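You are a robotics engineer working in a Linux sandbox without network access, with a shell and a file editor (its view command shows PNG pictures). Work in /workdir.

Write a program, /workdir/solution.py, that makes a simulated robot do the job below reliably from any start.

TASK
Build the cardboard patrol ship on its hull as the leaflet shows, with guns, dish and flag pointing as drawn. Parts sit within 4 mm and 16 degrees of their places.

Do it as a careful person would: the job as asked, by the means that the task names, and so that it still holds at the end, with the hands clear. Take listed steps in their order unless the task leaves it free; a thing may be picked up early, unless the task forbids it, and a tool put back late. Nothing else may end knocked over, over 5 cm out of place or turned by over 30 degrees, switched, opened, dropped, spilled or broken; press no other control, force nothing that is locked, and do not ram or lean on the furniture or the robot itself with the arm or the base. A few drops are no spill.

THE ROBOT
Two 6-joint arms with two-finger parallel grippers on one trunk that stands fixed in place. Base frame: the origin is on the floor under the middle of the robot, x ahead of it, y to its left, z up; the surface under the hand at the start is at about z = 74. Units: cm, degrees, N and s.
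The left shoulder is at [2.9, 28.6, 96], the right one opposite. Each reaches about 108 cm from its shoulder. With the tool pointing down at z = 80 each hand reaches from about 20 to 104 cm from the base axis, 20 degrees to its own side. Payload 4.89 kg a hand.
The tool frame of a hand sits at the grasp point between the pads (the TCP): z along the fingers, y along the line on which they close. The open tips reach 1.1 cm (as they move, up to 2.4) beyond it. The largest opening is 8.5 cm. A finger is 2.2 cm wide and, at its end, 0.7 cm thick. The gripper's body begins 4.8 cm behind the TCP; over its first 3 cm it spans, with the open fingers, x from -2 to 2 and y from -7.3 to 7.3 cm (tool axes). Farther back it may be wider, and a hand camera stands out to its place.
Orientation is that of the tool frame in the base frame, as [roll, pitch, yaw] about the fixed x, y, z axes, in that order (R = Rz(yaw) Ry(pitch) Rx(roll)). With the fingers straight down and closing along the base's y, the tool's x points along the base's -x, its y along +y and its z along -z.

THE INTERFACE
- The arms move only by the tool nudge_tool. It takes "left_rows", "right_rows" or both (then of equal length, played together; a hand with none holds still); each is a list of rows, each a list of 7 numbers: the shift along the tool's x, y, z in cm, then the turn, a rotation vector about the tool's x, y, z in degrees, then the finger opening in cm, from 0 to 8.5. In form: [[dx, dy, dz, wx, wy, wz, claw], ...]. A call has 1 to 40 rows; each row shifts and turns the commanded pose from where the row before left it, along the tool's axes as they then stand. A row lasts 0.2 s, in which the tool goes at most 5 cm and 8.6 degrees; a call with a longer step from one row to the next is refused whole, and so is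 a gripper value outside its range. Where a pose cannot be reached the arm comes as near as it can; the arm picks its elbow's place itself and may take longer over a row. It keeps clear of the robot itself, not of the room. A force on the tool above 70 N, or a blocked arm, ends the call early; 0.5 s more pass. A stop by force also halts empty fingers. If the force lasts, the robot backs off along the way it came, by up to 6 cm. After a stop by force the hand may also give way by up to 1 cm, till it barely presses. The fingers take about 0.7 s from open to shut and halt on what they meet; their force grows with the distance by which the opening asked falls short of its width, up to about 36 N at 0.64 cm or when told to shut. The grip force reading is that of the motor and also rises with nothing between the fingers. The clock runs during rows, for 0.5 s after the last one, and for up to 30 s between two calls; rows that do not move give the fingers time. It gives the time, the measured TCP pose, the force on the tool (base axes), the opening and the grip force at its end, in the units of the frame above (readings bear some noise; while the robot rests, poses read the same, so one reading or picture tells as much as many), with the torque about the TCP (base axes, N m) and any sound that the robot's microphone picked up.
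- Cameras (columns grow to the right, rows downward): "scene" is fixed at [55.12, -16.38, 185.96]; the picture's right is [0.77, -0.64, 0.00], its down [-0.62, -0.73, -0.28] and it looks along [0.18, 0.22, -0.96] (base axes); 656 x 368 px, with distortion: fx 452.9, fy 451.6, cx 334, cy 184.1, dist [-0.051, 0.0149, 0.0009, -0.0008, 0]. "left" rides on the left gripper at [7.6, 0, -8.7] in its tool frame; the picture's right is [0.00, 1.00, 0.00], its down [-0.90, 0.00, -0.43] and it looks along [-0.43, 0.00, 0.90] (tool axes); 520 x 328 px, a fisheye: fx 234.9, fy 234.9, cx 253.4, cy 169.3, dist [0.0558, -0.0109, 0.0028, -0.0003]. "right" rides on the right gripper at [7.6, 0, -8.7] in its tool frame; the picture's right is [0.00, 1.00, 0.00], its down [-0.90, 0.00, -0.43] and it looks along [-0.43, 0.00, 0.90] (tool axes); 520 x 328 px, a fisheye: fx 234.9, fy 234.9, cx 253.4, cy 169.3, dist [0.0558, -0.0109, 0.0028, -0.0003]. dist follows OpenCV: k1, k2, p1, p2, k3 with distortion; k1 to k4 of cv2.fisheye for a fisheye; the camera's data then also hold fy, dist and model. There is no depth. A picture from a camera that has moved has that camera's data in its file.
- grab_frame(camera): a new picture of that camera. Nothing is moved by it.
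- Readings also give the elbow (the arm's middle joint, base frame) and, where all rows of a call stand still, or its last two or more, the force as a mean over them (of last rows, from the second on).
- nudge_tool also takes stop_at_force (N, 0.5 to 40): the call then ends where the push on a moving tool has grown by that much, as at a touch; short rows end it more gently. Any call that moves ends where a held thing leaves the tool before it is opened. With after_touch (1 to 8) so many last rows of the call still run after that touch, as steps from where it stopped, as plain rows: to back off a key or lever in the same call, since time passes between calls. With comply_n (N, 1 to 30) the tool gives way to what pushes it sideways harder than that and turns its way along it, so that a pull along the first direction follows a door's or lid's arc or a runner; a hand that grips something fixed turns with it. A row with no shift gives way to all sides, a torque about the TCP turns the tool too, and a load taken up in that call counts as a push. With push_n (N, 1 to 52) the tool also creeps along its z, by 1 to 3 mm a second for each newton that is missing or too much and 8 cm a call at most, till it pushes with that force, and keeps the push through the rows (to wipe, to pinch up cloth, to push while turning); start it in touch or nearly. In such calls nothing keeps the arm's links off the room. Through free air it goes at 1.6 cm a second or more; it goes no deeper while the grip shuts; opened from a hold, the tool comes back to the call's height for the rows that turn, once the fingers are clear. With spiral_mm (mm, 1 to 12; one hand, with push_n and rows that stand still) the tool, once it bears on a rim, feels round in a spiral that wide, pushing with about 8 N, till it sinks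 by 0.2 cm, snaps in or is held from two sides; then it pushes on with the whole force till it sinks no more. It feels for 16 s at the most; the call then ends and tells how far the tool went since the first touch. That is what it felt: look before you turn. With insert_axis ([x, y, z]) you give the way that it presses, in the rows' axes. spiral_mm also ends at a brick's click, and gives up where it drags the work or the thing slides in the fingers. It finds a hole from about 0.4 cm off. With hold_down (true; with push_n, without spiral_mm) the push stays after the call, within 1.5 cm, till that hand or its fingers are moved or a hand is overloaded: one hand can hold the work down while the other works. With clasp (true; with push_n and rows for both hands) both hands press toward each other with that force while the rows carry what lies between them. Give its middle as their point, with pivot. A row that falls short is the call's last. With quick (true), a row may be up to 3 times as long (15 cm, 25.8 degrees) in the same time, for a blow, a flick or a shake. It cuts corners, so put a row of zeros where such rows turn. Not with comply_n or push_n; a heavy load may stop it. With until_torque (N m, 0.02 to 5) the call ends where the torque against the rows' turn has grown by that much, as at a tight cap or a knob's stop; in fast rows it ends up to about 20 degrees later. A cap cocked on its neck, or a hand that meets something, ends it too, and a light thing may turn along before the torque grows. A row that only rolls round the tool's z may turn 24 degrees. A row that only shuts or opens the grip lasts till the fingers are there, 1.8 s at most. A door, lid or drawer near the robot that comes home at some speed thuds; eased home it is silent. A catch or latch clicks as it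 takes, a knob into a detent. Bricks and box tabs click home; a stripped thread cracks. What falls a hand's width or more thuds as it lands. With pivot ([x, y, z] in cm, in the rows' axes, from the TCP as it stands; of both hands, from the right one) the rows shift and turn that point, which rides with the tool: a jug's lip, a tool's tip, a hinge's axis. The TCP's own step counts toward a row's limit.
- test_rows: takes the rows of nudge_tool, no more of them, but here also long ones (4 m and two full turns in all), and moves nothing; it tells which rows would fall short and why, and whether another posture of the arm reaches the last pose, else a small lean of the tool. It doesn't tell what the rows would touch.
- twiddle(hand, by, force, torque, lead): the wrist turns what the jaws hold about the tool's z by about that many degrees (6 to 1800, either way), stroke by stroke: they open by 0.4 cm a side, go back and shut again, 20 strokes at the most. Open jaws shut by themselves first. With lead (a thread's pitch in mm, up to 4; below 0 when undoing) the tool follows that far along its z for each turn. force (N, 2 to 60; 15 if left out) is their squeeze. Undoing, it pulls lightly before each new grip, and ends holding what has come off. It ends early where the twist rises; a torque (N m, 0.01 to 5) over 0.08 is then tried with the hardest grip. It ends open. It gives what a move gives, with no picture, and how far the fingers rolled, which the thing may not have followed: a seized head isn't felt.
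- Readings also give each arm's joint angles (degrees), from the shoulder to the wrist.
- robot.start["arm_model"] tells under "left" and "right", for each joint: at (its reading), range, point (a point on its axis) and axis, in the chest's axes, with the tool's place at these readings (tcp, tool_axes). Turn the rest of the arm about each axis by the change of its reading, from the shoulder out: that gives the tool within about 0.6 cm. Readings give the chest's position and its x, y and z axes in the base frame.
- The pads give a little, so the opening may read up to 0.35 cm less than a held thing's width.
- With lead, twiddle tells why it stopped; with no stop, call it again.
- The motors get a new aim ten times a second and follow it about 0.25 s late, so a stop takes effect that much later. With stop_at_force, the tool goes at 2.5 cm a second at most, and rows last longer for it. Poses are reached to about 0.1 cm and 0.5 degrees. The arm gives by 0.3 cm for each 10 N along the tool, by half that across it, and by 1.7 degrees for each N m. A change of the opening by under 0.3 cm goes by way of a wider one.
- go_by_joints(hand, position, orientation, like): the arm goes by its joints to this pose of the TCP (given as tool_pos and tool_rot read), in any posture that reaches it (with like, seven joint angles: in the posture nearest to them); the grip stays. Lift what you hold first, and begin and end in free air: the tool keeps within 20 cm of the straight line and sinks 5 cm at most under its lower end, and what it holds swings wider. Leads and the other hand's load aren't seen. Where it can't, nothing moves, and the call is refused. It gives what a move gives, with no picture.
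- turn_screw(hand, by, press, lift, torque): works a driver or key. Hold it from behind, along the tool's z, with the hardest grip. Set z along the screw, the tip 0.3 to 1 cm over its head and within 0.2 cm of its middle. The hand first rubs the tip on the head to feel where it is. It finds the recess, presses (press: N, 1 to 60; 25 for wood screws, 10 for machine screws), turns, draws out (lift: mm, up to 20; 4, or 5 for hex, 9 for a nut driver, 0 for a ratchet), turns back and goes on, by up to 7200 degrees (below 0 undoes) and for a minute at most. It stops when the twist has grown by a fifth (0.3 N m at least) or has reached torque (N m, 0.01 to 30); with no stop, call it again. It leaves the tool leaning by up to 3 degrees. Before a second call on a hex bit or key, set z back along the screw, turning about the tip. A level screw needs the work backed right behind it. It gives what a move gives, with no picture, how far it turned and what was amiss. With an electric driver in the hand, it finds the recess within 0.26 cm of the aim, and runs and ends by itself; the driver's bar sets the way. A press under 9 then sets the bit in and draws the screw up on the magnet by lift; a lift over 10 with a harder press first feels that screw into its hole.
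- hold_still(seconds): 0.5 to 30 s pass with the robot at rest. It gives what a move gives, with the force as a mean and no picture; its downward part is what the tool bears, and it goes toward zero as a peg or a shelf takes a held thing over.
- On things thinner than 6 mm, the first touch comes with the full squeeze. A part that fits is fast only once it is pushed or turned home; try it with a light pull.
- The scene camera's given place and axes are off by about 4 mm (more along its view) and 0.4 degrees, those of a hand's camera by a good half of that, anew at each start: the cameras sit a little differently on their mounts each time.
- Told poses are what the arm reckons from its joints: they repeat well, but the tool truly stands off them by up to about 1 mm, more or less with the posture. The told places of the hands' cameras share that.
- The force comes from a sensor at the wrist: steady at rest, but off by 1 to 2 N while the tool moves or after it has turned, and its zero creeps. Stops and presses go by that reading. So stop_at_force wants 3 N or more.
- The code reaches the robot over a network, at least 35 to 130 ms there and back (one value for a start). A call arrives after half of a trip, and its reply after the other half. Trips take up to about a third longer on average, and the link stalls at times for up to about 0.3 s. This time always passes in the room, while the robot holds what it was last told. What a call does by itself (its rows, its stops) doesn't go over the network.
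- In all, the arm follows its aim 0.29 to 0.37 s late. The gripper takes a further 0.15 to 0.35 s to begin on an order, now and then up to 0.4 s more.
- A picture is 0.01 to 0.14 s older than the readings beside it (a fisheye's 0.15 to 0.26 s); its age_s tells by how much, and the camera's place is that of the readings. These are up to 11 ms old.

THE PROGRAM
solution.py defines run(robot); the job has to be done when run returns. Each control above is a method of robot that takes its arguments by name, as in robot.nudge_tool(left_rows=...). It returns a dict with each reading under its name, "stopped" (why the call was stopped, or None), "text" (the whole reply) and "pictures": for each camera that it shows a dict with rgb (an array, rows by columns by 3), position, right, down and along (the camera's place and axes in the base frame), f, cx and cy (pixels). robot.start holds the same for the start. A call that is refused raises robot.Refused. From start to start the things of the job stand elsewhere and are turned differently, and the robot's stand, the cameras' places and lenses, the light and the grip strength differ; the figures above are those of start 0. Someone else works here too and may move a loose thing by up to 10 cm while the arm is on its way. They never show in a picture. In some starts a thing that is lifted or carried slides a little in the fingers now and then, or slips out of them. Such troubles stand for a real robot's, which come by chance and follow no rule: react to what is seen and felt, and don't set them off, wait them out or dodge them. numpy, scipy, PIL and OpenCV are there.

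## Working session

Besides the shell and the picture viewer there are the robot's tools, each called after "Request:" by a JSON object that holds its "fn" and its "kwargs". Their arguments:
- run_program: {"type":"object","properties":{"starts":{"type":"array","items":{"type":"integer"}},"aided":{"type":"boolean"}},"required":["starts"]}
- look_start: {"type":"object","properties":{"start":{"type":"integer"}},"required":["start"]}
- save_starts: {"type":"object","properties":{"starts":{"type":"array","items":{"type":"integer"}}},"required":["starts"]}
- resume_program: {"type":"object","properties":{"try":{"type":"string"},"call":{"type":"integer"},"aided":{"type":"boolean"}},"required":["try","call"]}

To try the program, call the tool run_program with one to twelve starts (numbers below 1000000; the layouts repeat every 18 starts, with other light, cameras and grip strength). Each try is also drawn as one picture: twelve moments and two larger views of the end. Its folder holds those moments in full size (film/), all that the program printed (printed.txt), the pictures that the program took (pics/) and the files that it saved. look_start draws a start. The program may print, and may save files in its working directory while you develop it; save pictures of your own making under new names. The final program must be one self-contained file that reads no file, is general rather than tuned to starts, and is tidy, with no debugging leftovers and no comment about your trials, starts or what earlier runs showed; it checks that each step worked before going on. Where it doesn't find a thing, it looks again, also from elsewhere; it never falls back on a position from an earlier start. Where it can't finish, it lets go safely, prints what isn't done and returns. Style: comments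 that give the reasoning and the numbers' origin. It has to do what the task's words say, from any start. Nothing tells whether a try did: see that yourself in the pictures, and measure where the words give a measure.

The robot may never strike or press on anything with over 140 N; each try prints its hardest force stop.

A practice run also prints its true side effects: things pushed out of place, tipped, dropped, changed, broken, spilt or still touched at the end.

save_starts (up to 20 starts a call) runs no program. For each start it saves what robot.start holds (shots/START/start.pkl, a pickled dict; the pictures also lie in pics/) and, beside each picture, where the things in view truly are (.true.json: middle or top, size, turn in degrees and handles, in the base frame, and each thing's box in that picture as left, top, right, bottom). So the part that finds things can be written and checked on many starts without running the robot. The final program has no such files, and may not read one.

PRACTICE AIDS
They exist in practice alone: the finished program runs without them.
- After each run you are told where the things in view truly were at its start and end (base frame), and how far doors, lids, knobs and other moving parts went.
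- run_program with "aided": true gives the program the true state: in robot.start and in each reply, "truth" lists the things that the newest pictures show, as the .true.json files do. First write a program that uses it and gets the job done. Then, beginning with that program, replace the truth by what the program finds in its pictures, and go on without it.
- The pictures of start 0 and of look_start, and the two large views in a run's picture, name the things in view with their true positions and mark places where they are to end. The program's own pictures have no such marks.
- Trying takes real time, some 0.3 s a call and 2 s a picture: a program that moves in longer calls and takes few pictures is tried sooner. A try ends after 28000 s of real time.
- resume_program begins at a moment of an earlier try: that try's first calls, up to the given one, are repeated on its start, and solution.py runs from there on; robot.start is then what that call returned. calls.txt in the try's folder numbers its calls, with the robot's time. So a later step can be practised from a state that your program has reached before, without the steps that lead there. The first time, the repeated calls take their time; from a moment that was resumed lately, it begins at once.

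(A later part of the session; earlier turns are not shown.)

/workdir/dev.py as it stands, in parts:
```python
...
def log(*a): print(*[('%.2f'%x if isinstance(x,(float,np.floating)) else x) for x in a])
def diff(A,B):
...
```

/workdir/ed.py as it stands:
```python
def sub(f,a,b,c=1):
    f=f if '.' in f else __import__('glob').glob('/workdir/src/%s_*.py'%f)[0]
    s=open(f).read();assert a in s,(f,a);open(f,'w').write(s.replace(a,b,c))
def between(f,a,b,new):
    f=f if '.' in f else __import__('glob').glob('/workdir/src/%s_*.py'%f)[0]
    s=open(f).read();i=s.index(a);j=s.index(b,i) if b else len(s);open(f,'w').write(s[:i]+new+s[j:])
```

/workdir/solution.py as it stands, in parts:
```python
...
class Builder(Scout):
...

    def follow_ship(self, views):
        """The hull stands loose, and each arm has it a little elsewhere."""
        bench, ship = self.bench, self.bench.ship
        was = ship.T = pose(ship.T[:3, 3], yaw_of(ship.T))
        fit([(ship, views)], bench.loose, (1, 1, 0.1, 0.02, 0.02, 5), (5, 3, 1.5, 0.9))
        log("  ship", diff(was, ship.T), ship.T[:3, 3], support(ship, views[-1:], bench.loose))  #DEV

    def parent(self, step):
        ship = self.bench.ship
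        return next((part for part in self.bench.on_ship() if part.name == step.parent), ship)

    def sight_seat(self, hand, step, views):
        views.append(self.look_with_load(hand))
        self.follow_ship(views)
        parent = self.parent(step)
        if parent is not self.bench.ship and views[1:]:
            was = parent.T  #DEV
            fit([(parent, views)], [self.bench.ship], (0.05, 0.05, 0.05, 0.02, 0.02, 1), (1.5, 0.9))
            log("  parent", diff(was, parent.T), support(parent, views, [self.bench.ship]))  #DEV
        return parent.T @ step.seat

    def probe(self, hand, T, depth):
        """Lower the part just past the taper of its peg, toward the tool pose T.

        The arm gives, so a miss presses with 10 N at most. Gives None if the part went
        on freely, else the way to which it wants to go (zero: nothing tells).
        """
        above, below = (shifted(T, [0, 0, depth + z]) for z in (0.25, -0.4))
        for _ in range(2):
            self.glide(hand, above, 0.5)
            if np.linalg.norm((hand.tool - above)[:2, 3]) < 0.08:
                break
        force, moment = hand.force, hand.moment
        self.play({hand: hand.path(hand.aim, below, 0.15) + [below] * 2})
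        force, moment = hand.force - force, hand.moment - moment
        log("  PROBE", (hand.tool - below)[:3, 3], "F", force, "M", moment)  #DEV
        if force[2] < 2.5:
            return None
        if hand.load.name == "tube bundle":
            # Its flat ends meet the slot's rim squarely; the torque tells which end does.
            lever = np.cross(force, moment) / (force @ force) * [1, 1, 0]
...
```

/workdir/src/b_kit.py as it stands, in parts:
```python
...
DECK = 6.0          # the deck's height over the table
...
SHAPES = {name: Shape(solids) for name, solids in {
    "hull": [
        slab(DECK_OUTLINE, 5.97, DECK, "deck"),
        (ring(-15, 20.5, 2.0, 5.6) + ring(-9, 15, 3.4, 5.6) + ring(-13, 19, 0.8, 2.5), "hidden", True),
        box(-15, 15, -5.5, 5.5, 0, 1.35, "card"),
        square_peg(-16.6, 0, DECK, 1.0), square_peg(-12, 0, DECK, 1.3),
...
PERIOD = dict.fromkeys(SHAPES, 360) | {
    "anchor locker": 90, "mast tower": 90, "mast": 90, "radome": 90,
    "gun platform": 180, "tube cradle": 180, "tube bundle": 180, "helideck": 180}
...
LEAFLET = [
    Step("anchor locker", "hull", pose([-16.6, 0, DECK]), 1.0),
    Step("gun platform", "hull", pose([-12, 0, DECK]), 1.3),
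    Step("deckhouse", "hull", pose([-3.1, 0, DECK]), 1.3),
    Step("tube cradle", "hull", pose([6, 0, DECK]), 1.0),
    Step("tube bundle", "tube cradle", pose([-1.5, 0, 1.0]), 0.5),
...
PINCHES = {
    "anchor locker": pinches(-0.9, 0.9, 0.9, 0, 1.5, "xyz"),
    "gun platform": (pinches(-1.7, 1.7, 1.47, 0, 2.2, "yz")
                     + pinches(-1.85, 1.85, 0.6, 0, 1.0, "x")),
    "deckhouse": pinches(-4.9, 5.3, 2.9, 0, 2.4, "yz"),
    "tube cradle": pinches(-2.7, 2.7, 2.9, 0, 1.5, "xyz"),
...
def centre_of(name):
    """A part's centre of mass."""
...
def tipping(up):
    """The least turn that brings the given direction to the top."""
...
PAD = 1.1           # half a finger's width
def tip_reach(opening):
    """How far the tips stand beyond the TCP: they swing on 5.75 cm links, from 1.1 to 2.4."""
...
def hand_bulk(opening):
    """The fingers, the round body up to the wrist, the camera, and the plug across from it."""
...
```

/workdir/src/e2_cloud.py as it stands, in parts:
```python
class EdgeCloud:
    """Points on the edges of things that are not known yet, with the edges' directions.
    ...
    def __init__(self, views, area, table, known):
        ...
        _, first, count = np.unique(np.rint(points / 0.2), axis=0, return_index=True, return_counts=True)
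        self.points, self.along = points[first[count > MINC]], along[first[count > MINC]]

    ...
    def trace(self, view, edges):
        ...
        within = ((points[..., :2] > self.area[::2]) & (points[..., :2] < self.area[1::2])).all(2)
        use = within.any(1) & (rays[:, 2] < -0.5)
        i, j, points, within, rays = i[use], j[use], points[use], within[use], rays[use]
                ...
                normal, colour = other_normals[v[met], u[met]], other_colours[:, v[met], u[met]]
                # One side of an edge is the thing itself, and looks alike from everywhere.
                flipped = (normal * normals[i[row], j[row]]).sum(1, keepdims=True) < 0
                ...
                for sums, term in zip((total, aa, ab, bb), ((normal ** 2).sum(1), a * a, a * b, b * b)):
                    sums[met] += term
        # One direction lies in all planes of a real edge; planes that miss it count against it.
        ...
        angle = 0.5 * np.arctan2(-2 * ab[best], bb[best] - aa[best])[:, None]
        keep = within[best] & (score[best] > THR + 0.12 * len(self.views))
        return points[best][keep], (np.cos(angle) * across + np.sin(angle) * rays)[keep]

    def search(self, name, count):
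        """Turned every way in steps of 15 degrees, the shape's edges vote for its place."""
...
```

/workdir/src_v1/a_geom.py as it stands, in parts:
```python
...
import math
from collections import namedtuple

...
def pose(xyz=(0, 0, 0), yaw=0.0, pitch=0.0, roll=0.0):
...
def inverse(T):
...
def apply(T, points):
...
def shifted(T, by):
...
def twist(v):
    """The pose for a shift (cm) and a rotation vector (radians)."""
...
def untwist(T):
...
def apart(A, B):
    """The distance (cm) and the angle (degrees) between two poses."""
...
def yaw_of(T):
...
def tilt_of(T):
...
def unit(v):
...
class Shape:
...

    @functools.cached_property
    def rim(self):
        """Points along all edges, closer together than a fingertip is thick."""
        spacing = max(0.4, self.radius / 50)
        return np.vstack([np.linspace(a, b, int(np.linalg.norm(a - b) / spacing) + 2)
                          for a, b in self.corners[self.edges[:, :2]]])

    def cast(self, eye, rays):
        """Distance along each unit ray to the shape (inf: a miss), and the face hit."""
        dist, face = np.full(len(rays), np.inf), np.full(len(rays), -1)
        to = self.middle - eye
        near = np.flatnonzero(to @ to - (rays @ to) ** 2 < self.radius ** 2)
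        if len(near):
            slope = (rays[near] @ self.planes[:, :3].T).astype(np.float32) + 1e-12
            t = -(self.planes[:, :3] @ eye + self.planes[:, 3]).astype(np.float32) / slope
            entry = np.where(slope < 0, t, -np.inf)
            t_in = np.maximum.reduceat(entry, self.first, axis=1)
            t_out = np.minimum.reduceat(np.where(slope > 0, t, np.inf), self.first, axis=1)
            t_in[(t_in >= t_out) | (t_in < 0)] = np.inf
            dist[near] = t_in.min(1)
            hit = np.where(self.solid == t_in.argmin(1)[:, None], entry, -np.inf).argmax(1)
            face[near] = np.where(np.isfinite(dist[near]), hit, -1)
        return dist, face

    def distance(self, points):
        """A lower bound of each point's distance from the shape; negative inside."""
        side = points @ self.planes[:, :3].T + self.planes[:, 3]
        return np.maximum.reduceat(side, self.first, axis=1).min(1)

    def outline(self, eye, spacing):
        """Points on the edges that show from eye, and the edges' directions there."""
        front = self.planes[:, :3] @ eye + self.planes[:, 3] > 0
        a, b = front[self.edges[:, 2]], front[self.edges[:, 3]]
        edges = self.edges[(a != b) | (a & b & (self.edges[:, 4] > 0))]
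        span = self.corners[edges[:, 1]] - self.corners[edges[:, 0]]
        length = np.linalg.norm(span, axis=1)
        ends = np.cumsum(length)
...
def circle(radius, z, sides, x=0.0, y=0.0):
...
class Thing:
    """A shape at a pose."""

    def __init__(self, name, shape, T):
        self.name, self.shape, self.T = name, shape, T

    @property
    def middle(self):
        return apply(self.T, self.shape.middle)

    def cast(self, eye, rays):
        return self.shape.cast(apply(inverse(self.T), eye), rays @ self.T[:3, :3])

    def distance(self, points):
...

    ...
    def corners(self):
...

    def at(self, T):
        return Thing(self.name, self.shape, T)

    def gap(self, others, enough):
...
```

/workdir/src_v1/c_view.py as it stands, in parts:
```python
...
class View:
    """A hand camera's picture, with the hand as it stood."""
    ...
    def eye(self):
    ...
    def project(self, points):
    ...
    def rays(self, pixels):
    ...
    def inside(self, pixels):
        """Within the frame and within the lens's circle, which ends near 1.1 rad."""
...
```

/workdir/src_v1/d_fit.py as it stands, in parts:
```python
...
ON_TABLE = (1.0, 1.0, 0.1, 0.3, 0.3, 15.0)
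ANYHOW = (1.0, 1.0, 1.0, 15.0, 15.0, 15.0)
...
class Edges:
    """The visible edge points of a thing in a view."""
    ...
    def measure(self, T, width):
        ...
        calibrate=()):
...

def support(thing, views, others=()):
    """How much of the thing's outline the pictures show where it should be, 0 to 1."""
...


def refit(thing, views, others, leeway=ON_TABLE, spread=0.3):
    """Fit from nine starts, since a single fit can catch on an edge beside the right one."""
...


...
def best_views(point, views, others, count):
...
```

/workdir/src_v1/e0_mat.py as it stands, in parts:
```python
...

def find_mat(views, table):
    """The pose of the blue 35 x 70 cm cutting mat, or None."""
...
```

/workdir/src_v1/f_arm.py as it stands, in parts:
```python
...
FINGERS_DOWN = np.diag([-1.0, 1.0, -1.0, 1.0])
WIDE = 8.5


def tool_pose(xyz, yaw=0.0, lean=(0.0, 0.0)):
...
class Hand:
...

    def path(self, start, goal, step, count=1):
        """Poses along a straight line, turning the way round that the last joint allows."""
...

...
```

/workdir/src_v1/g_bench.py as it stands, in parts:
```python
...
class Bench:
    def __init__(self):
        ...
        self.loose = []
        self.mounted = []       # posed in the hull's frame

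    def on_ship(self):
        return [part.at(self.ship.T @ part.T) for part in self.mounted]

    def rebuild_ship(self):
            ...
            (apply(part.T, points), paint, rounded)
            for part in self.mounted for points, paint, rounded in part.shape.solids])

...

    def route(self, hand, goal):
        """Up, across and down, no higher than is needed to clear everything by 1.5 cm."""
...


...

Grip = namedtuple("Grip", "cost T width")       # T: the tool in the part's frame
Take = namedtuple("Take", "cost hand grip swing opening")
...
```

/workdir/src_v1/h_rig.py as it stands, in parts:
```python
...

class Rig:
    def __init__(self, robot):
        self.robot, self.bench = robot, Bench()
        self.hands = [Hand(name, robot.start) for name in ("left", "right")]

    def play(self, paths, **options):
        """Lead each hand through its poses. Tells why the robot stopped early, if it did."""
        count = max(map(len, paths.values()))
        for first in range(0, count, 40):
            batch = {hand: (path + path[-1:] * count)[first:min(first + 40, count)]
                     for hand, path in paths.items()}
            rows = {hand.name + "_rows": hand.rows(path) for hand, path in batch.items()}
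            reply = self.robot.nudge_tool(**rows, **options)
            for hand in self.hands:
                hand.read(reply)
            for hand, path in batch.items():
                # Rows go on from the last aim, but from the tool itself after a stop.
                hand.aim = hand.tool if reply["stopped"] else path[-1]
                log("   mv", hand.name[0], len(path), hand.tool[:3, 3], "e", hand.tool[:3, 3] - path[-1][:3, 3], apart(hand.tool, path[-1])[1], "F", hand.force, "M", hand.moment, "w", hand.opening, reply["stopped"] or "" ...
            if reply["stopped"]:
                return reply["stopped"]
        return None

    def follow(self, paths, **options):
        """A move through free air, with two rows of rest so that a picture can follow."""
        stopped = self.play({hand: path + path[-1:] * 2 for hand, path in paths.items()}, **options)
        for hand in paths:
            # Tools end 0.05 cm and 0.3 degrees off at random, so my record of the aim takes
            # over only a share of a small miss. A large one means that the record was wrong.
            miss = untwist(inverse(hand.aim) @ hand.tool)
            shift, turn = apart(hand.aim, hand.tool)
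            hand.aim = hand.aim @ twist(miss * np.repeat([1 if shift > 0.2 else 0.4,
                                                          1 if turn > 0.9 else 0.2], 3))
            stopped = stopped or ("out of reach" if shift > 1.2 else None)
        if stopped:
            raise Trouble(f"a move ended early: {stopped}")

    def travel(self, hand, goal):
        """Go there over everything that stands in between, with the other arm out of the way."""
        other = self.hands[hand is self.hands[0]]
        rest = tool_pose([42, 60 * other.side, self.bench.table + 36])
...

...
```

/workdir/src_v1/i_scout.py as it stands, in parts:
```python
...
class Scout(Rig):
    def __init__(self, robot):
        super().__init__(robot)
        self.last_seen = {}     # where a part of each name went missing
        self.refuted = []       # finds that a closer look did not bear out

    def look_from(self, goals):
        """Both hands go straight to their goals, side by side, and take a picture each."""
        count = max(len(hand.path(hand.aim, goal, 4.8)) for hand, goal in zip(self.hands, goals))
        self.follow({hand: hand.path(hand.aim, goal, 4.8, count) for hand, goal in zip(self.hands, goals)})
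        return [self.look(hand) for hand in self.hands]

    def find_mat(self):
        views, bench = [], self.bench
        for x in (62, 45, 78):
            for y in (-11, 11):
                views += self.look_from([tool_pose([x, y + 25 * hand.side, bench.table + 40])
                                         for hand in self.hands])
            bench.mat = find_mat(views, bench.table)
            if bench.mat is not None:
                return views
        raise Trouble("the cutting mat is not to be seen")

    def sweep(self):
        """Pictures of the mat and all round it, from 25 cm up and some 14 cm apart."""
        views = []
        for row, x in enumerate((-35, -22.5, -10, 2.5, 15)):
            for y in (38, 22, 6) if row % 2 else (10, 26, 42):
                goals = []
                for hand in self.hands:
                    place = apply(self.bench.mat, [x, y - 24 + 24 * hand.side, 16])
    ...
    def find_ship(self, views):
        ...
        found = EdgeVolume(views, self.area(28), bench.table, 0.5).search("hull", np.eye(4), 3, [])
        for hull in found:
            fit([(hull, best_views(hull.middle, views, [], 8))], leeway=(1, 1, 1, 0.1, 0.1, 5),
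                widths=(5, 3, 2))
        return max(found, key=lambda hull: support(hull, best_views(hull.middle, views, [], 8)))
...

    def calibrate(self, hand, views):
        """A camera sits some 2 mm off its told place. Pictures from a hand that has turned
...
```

View /workdir/tmp/a.png

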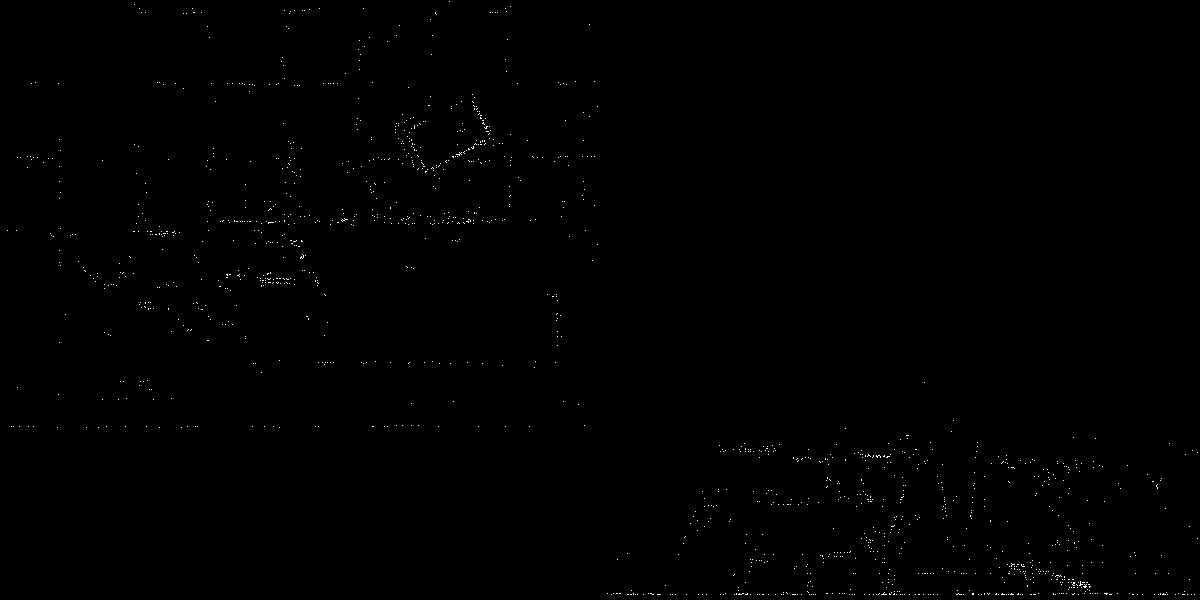

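```bash
cd /workdir && python - <<'E'
from ed import *
# ---- geometry
sub('a','''        self.name, self.shape, self.T = name, shape, T
''','''        self.name, self.shape, self.T = name, shape, T
        self.examined = False       # whether it has been seen closely from all sides
''')
sub('a','''    def at(self, T):
        return Thing(self.name, self.shape, T)
''','''    @property
    def height(self):
        return np.ptp(self.corners[:, 2])

    def at(self, T):
        return Thing(self.name, self.shape, T)
''')
# ---- kit
between('b','@functools.cache\ndef rests','# -----','''@functools.cache
def rests(name, margin=0.0):
    """The poses in which a part can lie on the plane z = 0, the upright one first. It must
    not fall over when it is rocked by margin degrees."""
    planes = ConvexHull(SHAPES[name].corners).equations
    downs, heights = planes[:, :3], -planes @ np.r_[centre_of(name), 1]
    found = [np.eye(4)]
    # Rolled over, a bundle is the same again: it can only differ by standing on end.
    for k in np.flatnonzero((np.abs(downs[:, 1]) > 0.9) | (name != "tube bundle")):
        T = tipping(-downs[k])
        plumb_lines = np.array(circle(math.radians(margin), -1, 12)) @ T[:3, :3]
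        pierced = downs[(plumb_lines @ downs.T / heights).argmax(1)]
        if min(pierced @ downs[k]) > 0.998 and max(-R[2, :3] @ downs[k] for R in found) < 0.9:
            found.append(shifted(T, [0, 0, heights[k]] - apply(T, centre_of(name))))
    return found


def nearest_rest(part):
    return max(rests(part.name), key=lambda rest: rest[2, :3] @ part.T[2, :3])


def lookalikes(part):
    """The part turned about the middle of its body in the 24 ways that a die can be."""
    middle = pose(PINCHES[part.name][0].face.mean(0))
    return [part.at(part.T @ middle @ twist([0, 0, 0, *turn]) @ inverse(middle))
            for turn in Rotation.create_group("O").as_rotvec()]


def misplacement(part, seat):
    """How far the part is from its seat, in cm and degrees."""
    period = 5 if part.name == "radome" else PERIOD[part.name]
    return min((apart(part.T, seat @ pose(yaw=turn)) for turn in range(0, 360, period)),
               key=lambda offset: offset[1])


''')
# ---- fit
between('d','def support(','def refit','''def edge_weights(thing, views, others):
    edges = [Edges(thing, view, others) for view in views]
    return np.concatenate([[]] + [e.measure(thing.T, 0.9)[3] for e in edges if len(e.points)])


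def support(thing, views, others=()):
    """How much of the thing's outline the pictures show where it should be, 0 to 1. Some
    edges are always too faint: a thing that is there gets over 0.5, a bare place under 0.3."""
    weights = edge_weights(thing, views, others)
    return weights.sum() / (len(weights) + 3)


''')
open('src/d_fit.py','a').write('''

def evidence(thing, views, others=()):
    """For choosing among poses of one part: the more edges one explains, the better."""
    return (likeness(thing, views, others) - 0.35) * len(edge_weights(thing, views, others))
''')
# ---- cloud
sub('e2','count > MINC','count > 1',2);sub('e2','TOL','0.15');sub('e2','THR','0.7')
between('e2','        use = within.any(1)','                # One side','''        # Away from the ship, nothing lies high up.
        within &= (points[..., 2] < self.table + 4) | (np.abs(apply(inverse(self.known[0].T), points)[..., 1]) < 8)
        within &= rays[:, 2:] < -0.5
        across, (rows, steps) = unit(np.cross(normals[i, j], rays)), np.nonzero(within)
        total, aa, ab, bb = np.zeros((4,) + within.shape)
        for other, (other_normals, other_colours, _) in zip(self.views, self.maps):
            if other is not view:
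                pixels = np.rint(other.project(points[within])).astype(int)
                u, v = pixels.T * other.inside(pixels)
                met = np.flatnonzero(other_normals[v, u, 0])
                row, normal, colour = rows[met], other_normals[v[met], u[met]], other_colours[:, v[met], u[met]]
''')
sub('e2','sums[met] += term','sums[row, steps[met]] += term')
sub('e2','keep = within[best] & (','keep = (best[1] >= 5) & (')
# ---- bench
sub('g','''        self.mounted = []       # posed in the hull's frame
''','''        self.mounted = {}       # by their number in the leaflet, posed in the hull's frame
        self.failed = []        # takes that came to nothing in the present step
''')
sub('g','for part in self.mounted]','for part in self.mounted.values()]')
sub('g','for part in self.mounted for','for part in self.mounted.values() for')
sub('g','''    def route(self''','''    def raised(self, hand, T, openings, margin):
        """T, or the first pose above it where the hand has that much room."""
        obstacles = self.obstacles()
        for _ in range(20):
            if all(self.clearance(hand, T, opening, obstacles, margin, hand.load) >= margin
                   for opening in openings):
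                break
            T = hand.drawn_in(shifted(T, [0, 0, 1.5]))
        return T

    def oddness(self, part):
        """By how many cm the part would float or be sunk in something, beyond a fit's errors."""
        others = [Thing("hull", SHAPES["hull"], self.ship.T), *self.on_ship(), *self.loose]
        rim = apply(part.T, part.shape.rim)
        over = rim[:, 2].min() - self.table
        near = [other for other in others if other.distance([part.middle])[0] < part.shape.radius + 1]
        sunk = -min([over] + [other.distance(rim).min() for other in near])
        return max(0.0, sunk - 0.25, part.gap(near, over) - 0.3)

    def route(self''')
between('g','Grip = namedtuple',None,'''# T is the tool's pose in the part's frame. A rough grip is not on a pair of faces.
Grip = namedtuple("Grip", "cost T width rough", defaults=[False])
# The hand comes from standoff (a shift from the grip's place), with that opening.
Take = namedtuple("Take", "cost hand grip opening standoff")
Plan = namedtuple("Plan", "cost take goal opening")

UP = np.array([0, 0, 1.0])


def upward(T):
    """Which way is up, in the frame of a part that lies at T."""
    return tuple(UP if tilt_of(T) < 3 else T[2, :3].round(2))


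@functools.cache
def grips(name, up, up_after, rim=0.0, most_lean=60):
    """The ways to pinch a part, best first. The hand stays off what the part lies on, both
    now and where it goes; there, a rim that high may stand round it. A hand that leans one
    way to take a part and the other way to set it down turns it over by up to 100 degrees."""
    shape, found = SHAPES[name], []
    part, ups = Thing(name, shape, np.eye(4)), unit([up, up_after])
    floors = (shape.corners @ ups.T).min(0) + [0, rim]
    for axis, width, face in PINCHES[name]:
        if np.abs(ups @ axis).max() > 0.5:
            continue
        middle = face.mean(0)
        # Heights are good to 0.1 cm: the tips keep 0.2 cm up, and more beside a tall part.
        lowest = floors + np.clip(0.16 * ((face @ ups.T).max(0) - floors), 0.2, 0.5)
        lowest += np.abs(ups @ axis) * (width / 2 + 1.2)
        body = hand_bulk(round(width + 0.5, 1))
        upper = body.corners[body.corners[:, 2] < -1]
        for lean in range(-most_lean, most_lean + 1, 10):
            z = apply(twist([0, 0, 0, *axis * math.radians(lean)]), unit(axis * (axis @ ups[0]) - ups[0]))
            x = np.cross(axis, z)
            leans = np.degrees(np.arccos(np.clip(-ups @ z, -1, 1)))
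            if leans.max() > most_lean + 3:
                continue
            u, v = (face - middle) @ x, (face - middle) @ z
            for aside, back in itertools.product((0, 0.4, -0.4, 0.75, -0.75, 1.1, -1.1, 1.6, -1.6, 2.2, -2.2),
                                                 (0, 0.5, 1.2, 3, 6)):
                room = ups @ (middle + aside * x) - PAD * np.abs(ups @ x) - lowest
                depth = min((room / (-ups @ z)).min(), v.max() + 0.3) - back
                held = (np.abs(u - aside) < PAD) & (v < depth) & (v > depth - 3.7)
                area = 0.04 * held.sum()
                if area < 0.5:
                    continue
                T = pose(middle + aside * x + (depth - tip_reach(width)) * z)
                T[:3, :3] = np.c_[x, axis, z]
                if Thing("hand", body, T).gap([part], 0.2) > 0.17:
                    off = math.hypot(u[held].mean(), v[held].mean()) + 0.3 * abs(aside) + min(back, 1.2)
                    cost = 1 / min(area, 2.5) + 0.8 * off + ((leans / 25) ** 2).sum() + 0.03 * width
                    found += [Grip(cost, P, width) for P in (T, T @ pose(yaw=180))
                              if ((apply(P, upper) @ ups.T).min(0) - floors).min() > 0.4]
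    return sorted(found, key=lambda grip: grip.cost)


def rough_grips(part):
    """Grips across the part whichever way, for where no pair of its faces can be reached.
    The light part turns into line as the fingers shut, or hangs by its edges."""
    centre, rim = apply(part.T, centre_of(part.name)), apply(part.T, part.shape.rim)
    leans = [(0, 0)] + [(s * a, s * b) for s in (-1, 1) for a, b in ((20, 0), (40, 0), (60, 0), (0, 15))]
    asides = [a * s for a in np.arange(0, part.shape.radius, 0.7) for s in (-1, 1)][1:]
    found = []
    for yaw, (pitch, roll), aside in itertools.product(range(0, 360, 15), leans, asides):
        T = tool_pose(centre, yaw) @ pose(pitch=pitch, roll=roll) @ pose([aside, 0, 0])
        local = apply(inverse(T), rim)
        local = local[np.abs(local[:, 0]) < PAD]
        width = np.ptp(local[:, 1]) if len(local) else 0
        # The pads must overlap the body itself, not just a barrel or a corner.
        if 0.9 < width < WIDE - 0.8 and part.distance([apply(T, [-0.6 * np.sign(aside), 0, 0])])[0] < -0.2:
            T = T @ pose([0, local[:, 1].min() + width / 2, 0])
            room = T[2, 3] - rim[:, 2].min() - 0.2 - np.abs(T[2, :2]) @ [PAD, width / 2 + 1.2]
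            for depth in np.arange(min(room / -T[2, 2], 1.5), -0.1, -0.6):
                cost = (math.hypot(pitch, roll) / 40) ** 2 + 0.5 * (abs(aside) + width - depth)
                P = T @ pose([0, 0, depth - tip_reach(0.7 * width)])
                found.append(Grip(cost, inverse(part.T) @ P, width, True))
    return found


def access(bench, hand, T, width, obstacles, spares, standoff=6 * UP):
    """(cost, opening) for coming to T with open fingers or leaving it, or None."""
    shifts = [share * standoff for share in (0, 0.25, 0.6, 1)] + [standoff + 3 * UP]
    # More than 32 cm over on the other side, an arm would crowd the other one.
    if T[1, 3] * hand.side < -32 or not all(hand.reaches(shifted(T, by)) for by in (0, standoff)):
        return None
    best = None
    for rank, spare in enumerate(spares):
        opening = min(width + spare, WIDE)
        gap = wanted = min(0.6, spares[0] / 2 - 0.1)
        for by in shifts:
            if gap > 0.15:
                gap = bench.clearance(hand, shifted(T, by), opening, obstacles, gap)
        cost = 4 * (wanted - gap) + 0.1 * rank
        if gap > 0.15 and (best is None or cost < best[0]):
            best = cost, opening
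        if gap == wanted or gap < -0.4:
            break
    return best


def takes(bench, hands, part, choice):
    """Yields each grip's least cost and how a hand can take it (or None), best ones first."""
    obstacles, options = bench.obstacles(but=part) + [part], []
    for hand, grip in itertools.product(hands, choice):
        failures = sum(old.hand is hand and apart(old.grip.T, grip.T)[1] < 15 for old in bench.failed)
        options.append((grip.cost + 0.5 * failures + max(0, -part.T[1, 3] * hand.side) / 40, hand, grip))
    for cost, hand, grip in sorted(options, key=lambda option: option[0]):
        T, standoff = part.T @ grip.T, 6 * UP
        way = access(bench, hand, T, grip.width, obstacles, (1.6, 1.0, 0.7))
        if not way and tilt_of(T) < 155:
            # A leaning hand can also reach in under the hull, along its fingers.
            standoff = -6 * T[:3, 2]
            way = access(bench, hand, T, grip.width, obstacles, (1.6, 1.0, 0.7), standoff)
        yield cost, way and Take(cost + way[0], hand, grip, way[1], standoff)


def best_takes(bench, hands, part, choice, count):
    found = itertools.islice((take for _, take in takes(bench, hands, part, choice) if take), count)
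    return sorted(found, key=lambda take: take.cost)


def plan_leaving(bench, part, take, goal):
    hand, T = take.hand, goal @ take.grip.T
    way = access(bench, hand, T, take.grip.width, bench.obstacles(but=part) + [part.at(goal)], (1.0, 0.6))
    if way:
        rolls = [hand.posture(P)[2] for P in (hand.aim, part.T @ take.grip.T, T)]
        effort = np.abs(np.diff(rolls)).sum() / 900 + max(0, -goal[1, 3] * hand.side) / 40
        return Plan(take.cost + way[0] + effort, take, goal, way[1])


def plan_mounting(bench, hands, part, seat):
    """The best way to bring the part straight to its seat, or None."""
    if tilt_of(part.T) > 3:
        return None
    best, rim = None, 0.5 if part.name == "tube bundle" else 0.0
    for bound, take in takes(bench, hands, part, grips(part.name, tuple(UP), tuple(UP), rim, 20)):
        if bound > (best.cost - 0.15 if best else 4.5 + 0.5 * len(bench.failed)):
            break
        for turn in range(0, 360, PERIOD[part.name]) if take else ():
            plan = plan_leaving(bench, part, take, seat @ pose(yaw=turn))
            if plan and (best is None or plan.cost < best.cost):
                best = plan
    return best


def free_spots(bench, hands, part):
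    """Open places on or just before the mat that both hands reach with ease, near ones first."""
    spots = apply(bench.mat, plane_grid(-26, 11, -30, 31, 0, 2.0).reshape(-1, 3))
    room = np.min([o.distance(spots + [0, 0, z]) for o in bench.obstacles(but=part) for z in (0.5, 3)], 0)
    far = np.max([np.linalg.norm((spots - hand.base)[:, :2], axis=1) for hand in hands], 0)
    room -= part.shape.radius
    cost = np.linalg.norm(spots - part.middle, axis=1) + 8 * np.maximum(5 - room, 0)
    cost += 3 * np.maximum(far - 86, 0) + 3 * np.maximum(np.abs(spots[:, 1]) - 22, 0)
    chosen = []
    for k in np.argsort(cost):
        if room[k] > 1 and len(chosen) < 8 and all(np.linalg.norm(spots[k] - s) > 7 for s in chosen):
            chosen.append(spots[k])
    return chosen


def plan_setting_down(bench, part, take, spots, rest, is_good=lambda goal: True):
    """A way to leave the taken part on the table, lying as rest does, where is_good says so."""
    for spot in spots:
        goals = [pose(spot, yaw) @ rest for yaw in range(0, 360, 30)]
        plans = filter(None, (plan_leaving(bench, part, take, goal) for goal in goals))
        for plan in sorted(plans, key=lambda plan: plan.cost)[:5]:
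            if is_good(plan.goal):
                return plan


@functools.cache
def rests_away(name, moves):
    """The steady rests that are just so many moves from the upright one."""
    if moves == 0:
        return rests(name, 8)[:1]
    nearer = [upward(rest) for fewer in range(moves) for rest in rests_away(name, fewer)]
    return [rest for rest in rests(name, 8) if upward(rest) not in nearer
            and any(grips(name, upward(rest), upward(then)) for then in rests_away(name, moves - 1))]


def plan_relay(bench, hands, part, seat):
    """A way to set the part down so that it can be taken better, or None."""
    def leads_on(goal):
        was, part.T = part.T, goal
        onward = plan_mounting(bench, hands, part, seat) if moves == 0 else any(
            best_takes(bench, hands, part, grips(part.name, upward(rest), upward(then))[:12], 1)
            for then in rests_away(part.name, moves - 1))
        part.T = was
        return bool(onward)

    spots = free_spots(bench, hands, part)
    for moves in range(4):
        for rest in sorted(rests_away(part.name, moves), key=lambda R: apply(R, centre_of(part.name))[2]):
            for take in best_takes(bench, hands, part, grips(part.name, upward(part.T), upward(rest)), 6):
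                plan = plan_setting_down(bench, part, take, spots, rest, leads_on)
                if plan:
                    return plan
    return plan_removal(bench, hands, part, spots)


def plan_removal(bench, hands, part, spots):
    """A way to bring the part to one of the spots much as it lies, or None."""
    rest = nearest_rest(part)
    for choice in (grips(part.name, upward(part.T), upward(rest)), rough_grips(part)):
        for take in best_takes(bench, hands, part, choice, 12):
            plan = plan_setting_down(bench, part, take, spots, rest)
            if plan:
                return plan
''')
# ---- rig
between('h','class Rig',None,'''class Rig:
    def __init__(self, robot):
        self.robot, self.bench = robot, Bench()
        self.hands = [Hand(name, robot.start) for name in ("left", "right")]
        self.last_seen = {}     # where a part of each name went missing

    def play(self, paths, **options):
        """Lead each hand through its poses. Tells why the robot stopped early, if it did."""
        count = max(map(len, paths.values()))
        origins = {hand: hand.tool[:3, 3] for hand in self.hands}
        for first in range(0, count, 40):
            batch = {hand: (path + path[-1:] * count)[first:min(first + 40, count)]
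                     for hand, path in paths.items()}
            rows = {hand.name + "_rows": hand.rows(path) for hand, path in batch.items()}
            try:
                reply = self.robot.nudge_tool(**rows, **options)
            except self.robot.Refused as refusal:
                raise Trouble(f"a move was refused: {refusal}") from refusal
            for hand in self.hands:
                hand.read(reply)
            for hand, path in batch.items():
                # Rows go on from the last aim, but from the tool itself after a stop.
                hand.aim = hand.tool if reply["stopped"] else path[-1]
                log("   mv", hand.name[0], len(path), hand.tool[:3, 3], "e", hand.tool[:3, 3] - path[-1][:3, 3], apart(hand.tool, path[-1])[1], "F", hand.force, "M", hand.moment, "w", hand.opening, reply["stopped"] or "")  #DEV
            for hand in self.hands:
                # Holding fingers stand SQUEEZE wider than they are asked to.
                if hand.load and hand.opening < hand.asked + SQUEEZE / 3:
                    # The arm stops late, so the part lies some 10 cm back along its way.
                    back = (origins[hand] - hand.tool[:3, 3]) * [1, 1, 0]
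                    self.last_seen[hand.load.name] = hand.tool[:3, 3] + unit(back) * min(10, np.hypot(*back[:2]))
                    hand.load = None
                    raise Trouble("it has slipped out of the fingers")
            if reply["stopped"]:
                return reply["stopped"]
        return None

    def follow(self, paths, **options):
        """A move through free air, with two rows of rest so that a picture can follow."""
        stopped = self.play({hand: path + path[-1:] * 2 for hand, path in paths.items()}, **options)
        for hand in paths:
            # Tools end 0.05 cm and 0.3 degrees off at random, so the record of the aim takes
            # over only a share of a small miss. A large one means that the record was wrong.
            miss = untwist(inverse(hand.aim) @ hand.tool)
            shift, turn = apart(hand.aim, hand.tool)
            hand.aim = hand.aim @ twist(miss * np.repeat([1 if shift > 0.2 else 0.4,
                                                          1 if turn > 0.9 else 0.2], 3))
            stopped = stopped or ("out of reach" if shift > 1.2 else None)
        if stopped:
            raise Trouble(f"a move ended early: {stopped}")

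    def park(self, hand):
        """High up and off to the hand's own side."""
        rest = tool_pose([42, 60 * hand.side, self.bench.table + 36])
        if apart(hand.aim, rest)[0] > 1:
            self.follow({hand: self.bench.route(hand, rest)})

    def travel(self, hand, goal, opening=None):
        """Go there over everything that stands in between, with the other arm out of the way."""
        self.park(self.hands[hand is self.hands[0]])
        if opening is not None:
            roomy = self.bench.raised(hand, hand.aim, np.linspace(hand.opening, opening, 5), 0.5)
            if roomy is not hand.aim:
                self.glide(hand, roomy, 3.0)
            hand.asked = opening
        self.follow({hand: self.bench.route(hand, goal)})

    def glide(self, hand, goal, step=1.0, **options):
        self.follow({hand: hand.path(hand.aim, goal, step)}, **options)

    def fingers(self, hand, opening):
        hand.asked = float(np.clip(opening, 0, WIDE))
        self.play({hand: [hand.aim] * 3})

    def look(self, hand):
        return View(self.robot.grab_frame(camera=hand.name)["pictures"][hand.name], hand)
''')
sub('f','WIDE = 8.5\n','WIDE = 8.5\nSQUEEZE = 0.9       # asked this much under a part\'s width, the grip is at its full force\n')
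# ---- scout
sub('i','''        self.last_seen = {}     # where a part of each name went missing
''','')
between('i','    def look_from','    def find_mat','''    def look_from(self, goals):
        """Both hands go to their goals, side by side, and take a picture each."""
        bench = self.bench
        self.follow({hand: bench.route(hand, bench.raised(hand, goal, [hand.opening], 2.0))
                     for hand, goal in zip(self.hands, goals)})
        return [self.look(hand) for hand in self.hands]

    def look_round(self, point, back, hand=None):
        """Six pictures from all sides, with the fingers so far back from over the point."""
        bench, hand = self.bench, hand or self.hands[bool(point[1] < 0)]
        point = np.r_[max(point[0], 36), point[1:]]         # no nearer to the trunk
        opening = hand.asked if hand.load else WIDE
        heading, views = hand.posture(tool_pose(point))[0], []
        for roll in np.linspace(-150, 150, 6) * (1 if hand.posture(hand.aim)[2] < 0 else -1):
            goal = hand.leant_in(tool_pose(point, heading + roll) @ pose([back, 0, 0]))
            self.travel(hand, bench.raised(hand, goal, [WIDE, hand.opening], 2.0), opening)
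            views.append(self.look(hand))
        return views

''')
between('i','                goals = []\n','        return views','''                places = [apply(self.bench.mat, [x, y - 24 + 24 * hand.side, 16]) for hand in self.hands]
                views += self.look_from([hand.leant_in(tool_pose(np.maximum(place, [36, -np.inf, 0])))
                                         for hand, place in zip(self.hands, places)])
''')
sub('f','''    def path(self''','''    def leant_in(self, T):
        """The pose or, beyond easy reach, a nearer one that leans outward by up to 15 degrees."""
        out = unit((T[:3, 3] - self.base) * [1, 1, 0])
        for back in itertools.count():
            lean = np.cross(out, [0, 0, 1])[:2] * min(15, 2 * back)
            P = tool_pose(T[:3, 3] - out * back, yaw_and_lean(T)[0], lean)
            if self.posture(P)[1] > 25:
                return P

    def path(self''')
sub('i','''        for hull in found:
''','''        for hull in found:
            hull.shape = (bench.ship or hull).shape
''')
between('i','    def calibrate',None,'''    def follow_ship(self, views):
        """The hull stands loose, and each arm has it up to 0.1 cm elsewhere."""
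        bench, ship = self.bench, self.bench.ship
        was = ship.T = pose(ship.T[:3, 3], yaw_of(ship.T))
        fit([(ship, views)], bench.loose, (1, 1, 0.1, 0.02, 0.02, 5), (5, 3, 1.5, 0.9))
        log("  ship", diff(was, ship.T), ship.T[:3, 3], support(ship, views, bench.loose))  #DEV
        if support(ship, views, bench.loose) < 0.4:
            ship.T, hand = was, views[-1].hand
            views = self.look_round([*was[:2, 3], ship.corners[:, 2].max() + 14], 4, hand)
            ship.T = self.find_ship(views).T
            fit([(ship, views)], bench.loose, (1, 1, 1, 0.1, 0.1, 5))
            raise Trouble("the hull is not where it was")

    def calibrate(self, hand, views):
        """A camera sits some 2 mm and 0.2 degrees off its told place. Pictures from a hand
        that has turned agree with each other only once that is corrected."""
        bench, turned = self.bench, []
        above = bench.ship.T[:3, 3] + [0, 0, DECK + 7]
        for yaw in (-110, 0, 110):
            self.travel(hand, tool_pose(above, hand.posture(tool_pose(above))[0] + yaw))
            turned.append(self.look(hand))
        things = [thing.at(pose([*thing.T[:2, 3], bench.table], yaw_of(thing.T)))
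                  for thing in bench.things() if np.linalg.norm(thing.middle - above) < 30]
        views = [view for view in views if view.hand is hand]
        fit([(thing, best_views(thing.middle, views, [], 4) + turned) for thing in things], things,
            (1, 1, 0.1, 0.1, 0.1, 5), (5, 3, 2, 1.2, 0.9), calibrate=[hand])
        log("cal", hand.name, hand.mount_error * [1, 1, 1, 57, 57, 57], things[0].T[:3, 3], support(things[0], turned))  #DEV
        if min(support(things[0], [view]) for view in turned) < 0.45:
            raise Trouble("the pictures of the hull do not agree")

    def rate(self, parts, views, leeway, widths):
        """(score, part) for the parts, each fitted to the nearest views of one hand; best first."""
        bench, rated = self.bench, []
        for part in parts:
            near = best_views(part.middle, views, [bench.ship], 8)
            near = [view for view in near if view.hand is near[0].hand][:4]
            fit([(part, near)], bench.things(), leeway, widths)
            doubt = sum(0.1 for old in self.refuted if old.name == part.name
                        and np.linalg.norm(old.middle - part.middle) < 1)
            score = likeness(part, near, bench.things()) - doubt
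            rated.append((score - 0.5 * bench.oddness(part) if score > 0.3 else score, part))
        return sorted(rated, key=lambda pair: -pair[0])

    def on_table(self, names, views, area, tumbled=False):
        volume = EdgeVolume(views, area, self.bench.table, 0.2)
        parts = [part for name in dict.fromkeys(names) for rest in rests(name)[:None if tumbled else 1]
                 for part in volume.search(name, rest, 6 if tilt_of(rest) else 8 + 5 * names.count(name),
                                           self.bench.things())]
        return self.rate(parts, views, ON_TABLE, (2.5, 1.2))

    def anyhow(self, name, views, area):
        parts = EdgeCloud(views, area, self.bench.table, self.bench.things()).search(name, 60)
        return self.rate(parts, views, ANYHOW, (4, 2.5, 1.5, 0.9))

    def survey(self):
        bench = self.bench = Bench()
        high = self.find_mat()
        views = self.sweep()
        bench.ship = self.find_ship(high + views)
        if abs(bench.ship.T[2, 3] - bench.table) > 0.5:     # more than the cameras can be off
            bench.table = bench.mat[2, 3] = bench.ship.T[2, 3]
        bench.ship.T[2, 3] = bench.table
        fit([(bench.ship, views)], leeway=(1, 1, 0.01, 0.1, 0.1, 5), widths=(5, 3, 2, 1.2),
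            calibrate=self.hands)
        self.balance(views)
        names = [step.name for step in LEAFLET]
        for score, part in self.on_table(names, views, self.area(15)):
            if score > 0.45 and part.name in names and part.gap(bench.loose, 0.1) > 0:
                names.remove(part.name)
                bench.loose.append(part)
                log("found", part.name, round(score, 2), part.middle, round(yaw_of(part.T)))  #DEV
        for hand in self.hands:
            self.calibrate(hand, views)

    def examine(self, part):
        """How a part really lies that is about there, or None if there is no such part."""
        bench, point = self.bench, part.middle
        views = self.look_round([*point[:2], part.corners[:, 2].max() + 4], 2)
        self.review(views, point)
        area = square(point, 2 * part.shape.radius + 2)
        rated = self.rate([part], views, ANYHOW, (4, 2.5, 1.5, 0.9)) + self.anyhow(part.name, views, area)
        rated += self.on_table([part.name], views, area, tumbled=True)
        tries = [part for _, part in sorted(rated, key=lambda pair: -pair[0])[:8]]
        tries += lookalikes(tries[0])
        for attempt in tries:
            fit([(attempt, views)], bench.things(), ANYHOW, (3, 2, 1.2, 0.9))
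        scores = [evidence(attempt, views, bench.things()) * math.exp(-3 * bench.oddness(attempt))
                  for attempt in tries]
        best = tries[np.argmax(scores)]
        if best.name == "tube bundle":
            rolled = [other for other in lookalikes(best) if other.T[:3, 1] @ best.T[:3, 1] > 0.9]
            best = min(rolled, key=lambda other: tilt_of(other.T))
        # Small parts show their tilt only to some 5 degrees; lying flat is the likelier.
        flat = best.at(pose(best.middle) @ tipping(best.T[:3, :3] @ nearest_rest(best)[2, :3])
                       @ pose(-best.middle) @ best.T)
        fit([(flat, views)], bench.things(), (1, 1, 1, 0.01, 0.01, 15))
        log("EXAM", best.name, best.middle, best.T[2, :3], "like", likeness(best, views, bench.things()), "flat", likeness(flat, views, bench.things()), "odd", bench.oddness(best), "ev", max(scores), next(((scores[k].round(), tries[k].T[2, :3].round(1)) for k in np.argsort(scores)[::-1] if misplacement(tries[k], best.T)[1] > 20), None))  #DEV
        if support(flat, views, bench.things()) > support(best, views, bench.things()) - 0.03:
            best = flat
        best.examined = True
        if likeness(best, views, bench.things()) - 0.5 * bench.oddness(best) > 0.5:
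            return best
        self.refuted.append(part)
        return None

    def review(self, views, point):
        """Bring what is known round the point up to date: things get moved and knocked."""
        bench = self.bench
        if bench.ship.distance([point])[0] < 10:
            self.follow_ship(views)
        for part in [part for part in bench.loose if np.linalg.norm((part.middle - point)[:2]) < 18]:
            near = best_views(part.middle, views, [bench.ship], 4)
            if len(near) > 2:
                fit([(part, near)], bench.things(), (0.3, 0.3, 0.1, 0.1, 0.1, 5))
                if support(part, near, bench.things()) < 0.35:
                    log("GONE", part.name)  #DEV
                    self.forget(part)

    def forget(self, part):
        """Strike a part from what is known, so that it is looked for anew."""
        self.bench.loose.remove(part)
        self.last_seen[part.name] = part.middle

    def sightings(self, name):
        """Rated finds round where the part was last, then on all the table, then on the ship."""
        bench = self.bench
        points = [self.last_seen.pop(name)] if name in self.last_seen else []
        for point in points + [None] + [apply(bench.ship.T, [x, 0, 0]) for x in (-11, 11)]:
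            if point is None:
                for hand in self.hands:
                    self.park(hand)
                yield self.on_table([name], self.sweep(), self.area(20), tumbled=True)
            else:
                views, area = self.look_round([*point[:2], bench.table + 13], 4), square(point, 22)
                self.review(views, np.r_[point[:2], bench.table])
                yield sorted(self.on_table([name], views, area, tumbled=True)
                             + self.anyhow(name, views, area), key=lambda pair: -pair[0])

    def seek(self, name):
        """Look for a part until a close look bears a find out."""
        for rated in self.sightings(name):
            log("SEEK", name, *["%.2f %s %d;" % (s, p.middle.round(1), tilt_of(p.T)) for s, p in rated[:3]])  #DEV
            for _ in range(3):
                if rated and rated[0][0] > 0.4:
                    place = rated[0][1].middle
                    part = self.examine(rated[0][1])
                    if part:
                        self.bench.loose.append(part)
                        return
                    rated = [pair for pair in rated[1:] if np.linalg.norm(pair[1].middle - place) > 2]
''')
sub('e0','def find_mat','''def square(point, half):
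    return point[0] - half, point[0] + half, point[1] - half, point[1] + half


def find_mat''')
E
cat > src/j_build.py <<'E'


# ---------------------------------------------------------------------------
# Building
# ---------------------------------------------------------------------------


class Builder(Scout):
    def __init__(self, robot):
        super().__init__(robot)
        self.unfound = Counter()        # vain searches, by the part's name

    def overhead(self, hand, T, opening):
        """A pose beside T from which the camera looks straight down past it."""
        aside = (T - T @ hand.mount)[:3, 3] * [1, 1, 0]
        for share in (1.0, 0.6, 0.3):
            P = shifted(T, share * aside)
            if hand.reaches(P) and self.bench.raised(hand, P, [opening], 1.2) is P:
                return P
        return hand.drawn_in(shifted(T, 2 * UP))

    def pick(self, part, take):
        """Come down on the part in three stages, looking at it after each, and grip it."""
        bench, hand, grip, views = self.bench, take.hand, take.grip, []
        aslant = take.standoff[:2].any()
        hover = take.standoff if aslant else (part.height + 1) * UP

        def tool_at(shift):
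            return shifted(part.T @ grip.T, shift)

        def confirm(least):
            view = self.look(hand)
            if Edges(part, view, bench.things()).share > 0.3:
                views.append(view)
                was = part.T  #DEV
                refit(part, views, bench.things(), (1, 1, 0.1 if views[1:] else 0.01, 0.1, 0.1, 15))
                log("  see", diff(was, part.T), likeness(part, views[-1:], bench.things()), support(part, views[-1:], bench.things()), part.T[2, 3])  #DEV
                if likeness(part, [view], bench.things()) < least:
                    raise Trouble("it is not where it was")

        self.travel(hand, self.overhead(hand, tool_at(take.standoff + 1.5 * UP), take.opening), take.opening)
        retreat = None
        try:
            # The nearer the hand, the deeper the part lies in its shade.
            confirm(0.3 if part.examined else 0.5)
            self.travel(hand, tool_at(hover))
            confirm(0.25 if part.examined else 0.35)
            if not part.examined and self.may_be_reversed(part, views):
                raise Trouble("it may point the other way")
            retreat = hand.aim
            self.glide(hand, tool_at(0), 0.5, stop_at_force=8)
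            confirm(0.2)
            self.fingers(hand, 0 if grip.rough else grip.width - SQUEEZE)
            if hand.opening < 0.6 if grip.rough else abs(hand.opening - grip.width) > 0.35:
                self.fingers(hand, take.opening)
                raise Trouble("the fingers did not shut on it")
        except Trouble:
            self.forget(part)
            if retreat is not None:
                self.glide(hand, retreat)
            raise
        held = inverse(hand.tool) @ part.T
        if not grip.rough:
            # The pads turn the part square to them and bring it to their middle.
            pinch = pose([0, 0, tip_reach(grip.width)])
            off = untwist(inverse(pinch) @ held @ grip.T @ pinch) * [1, 0, 1, 0, 1, 0]
            held = pinch @ twist(off) @ inverse(pinch) @ inverse(grip.T)
        hand.load = part.at(held)
        log("  shut", diff(inverse(hand.tool) @ part.T, hand.load.T), "dw", hand.opening - grip.width)  #DEV
        bench.loose.remove(part)
        if aslant:
            self.glide(hand, retreat)

    def may_be_reversed(self, part, views):
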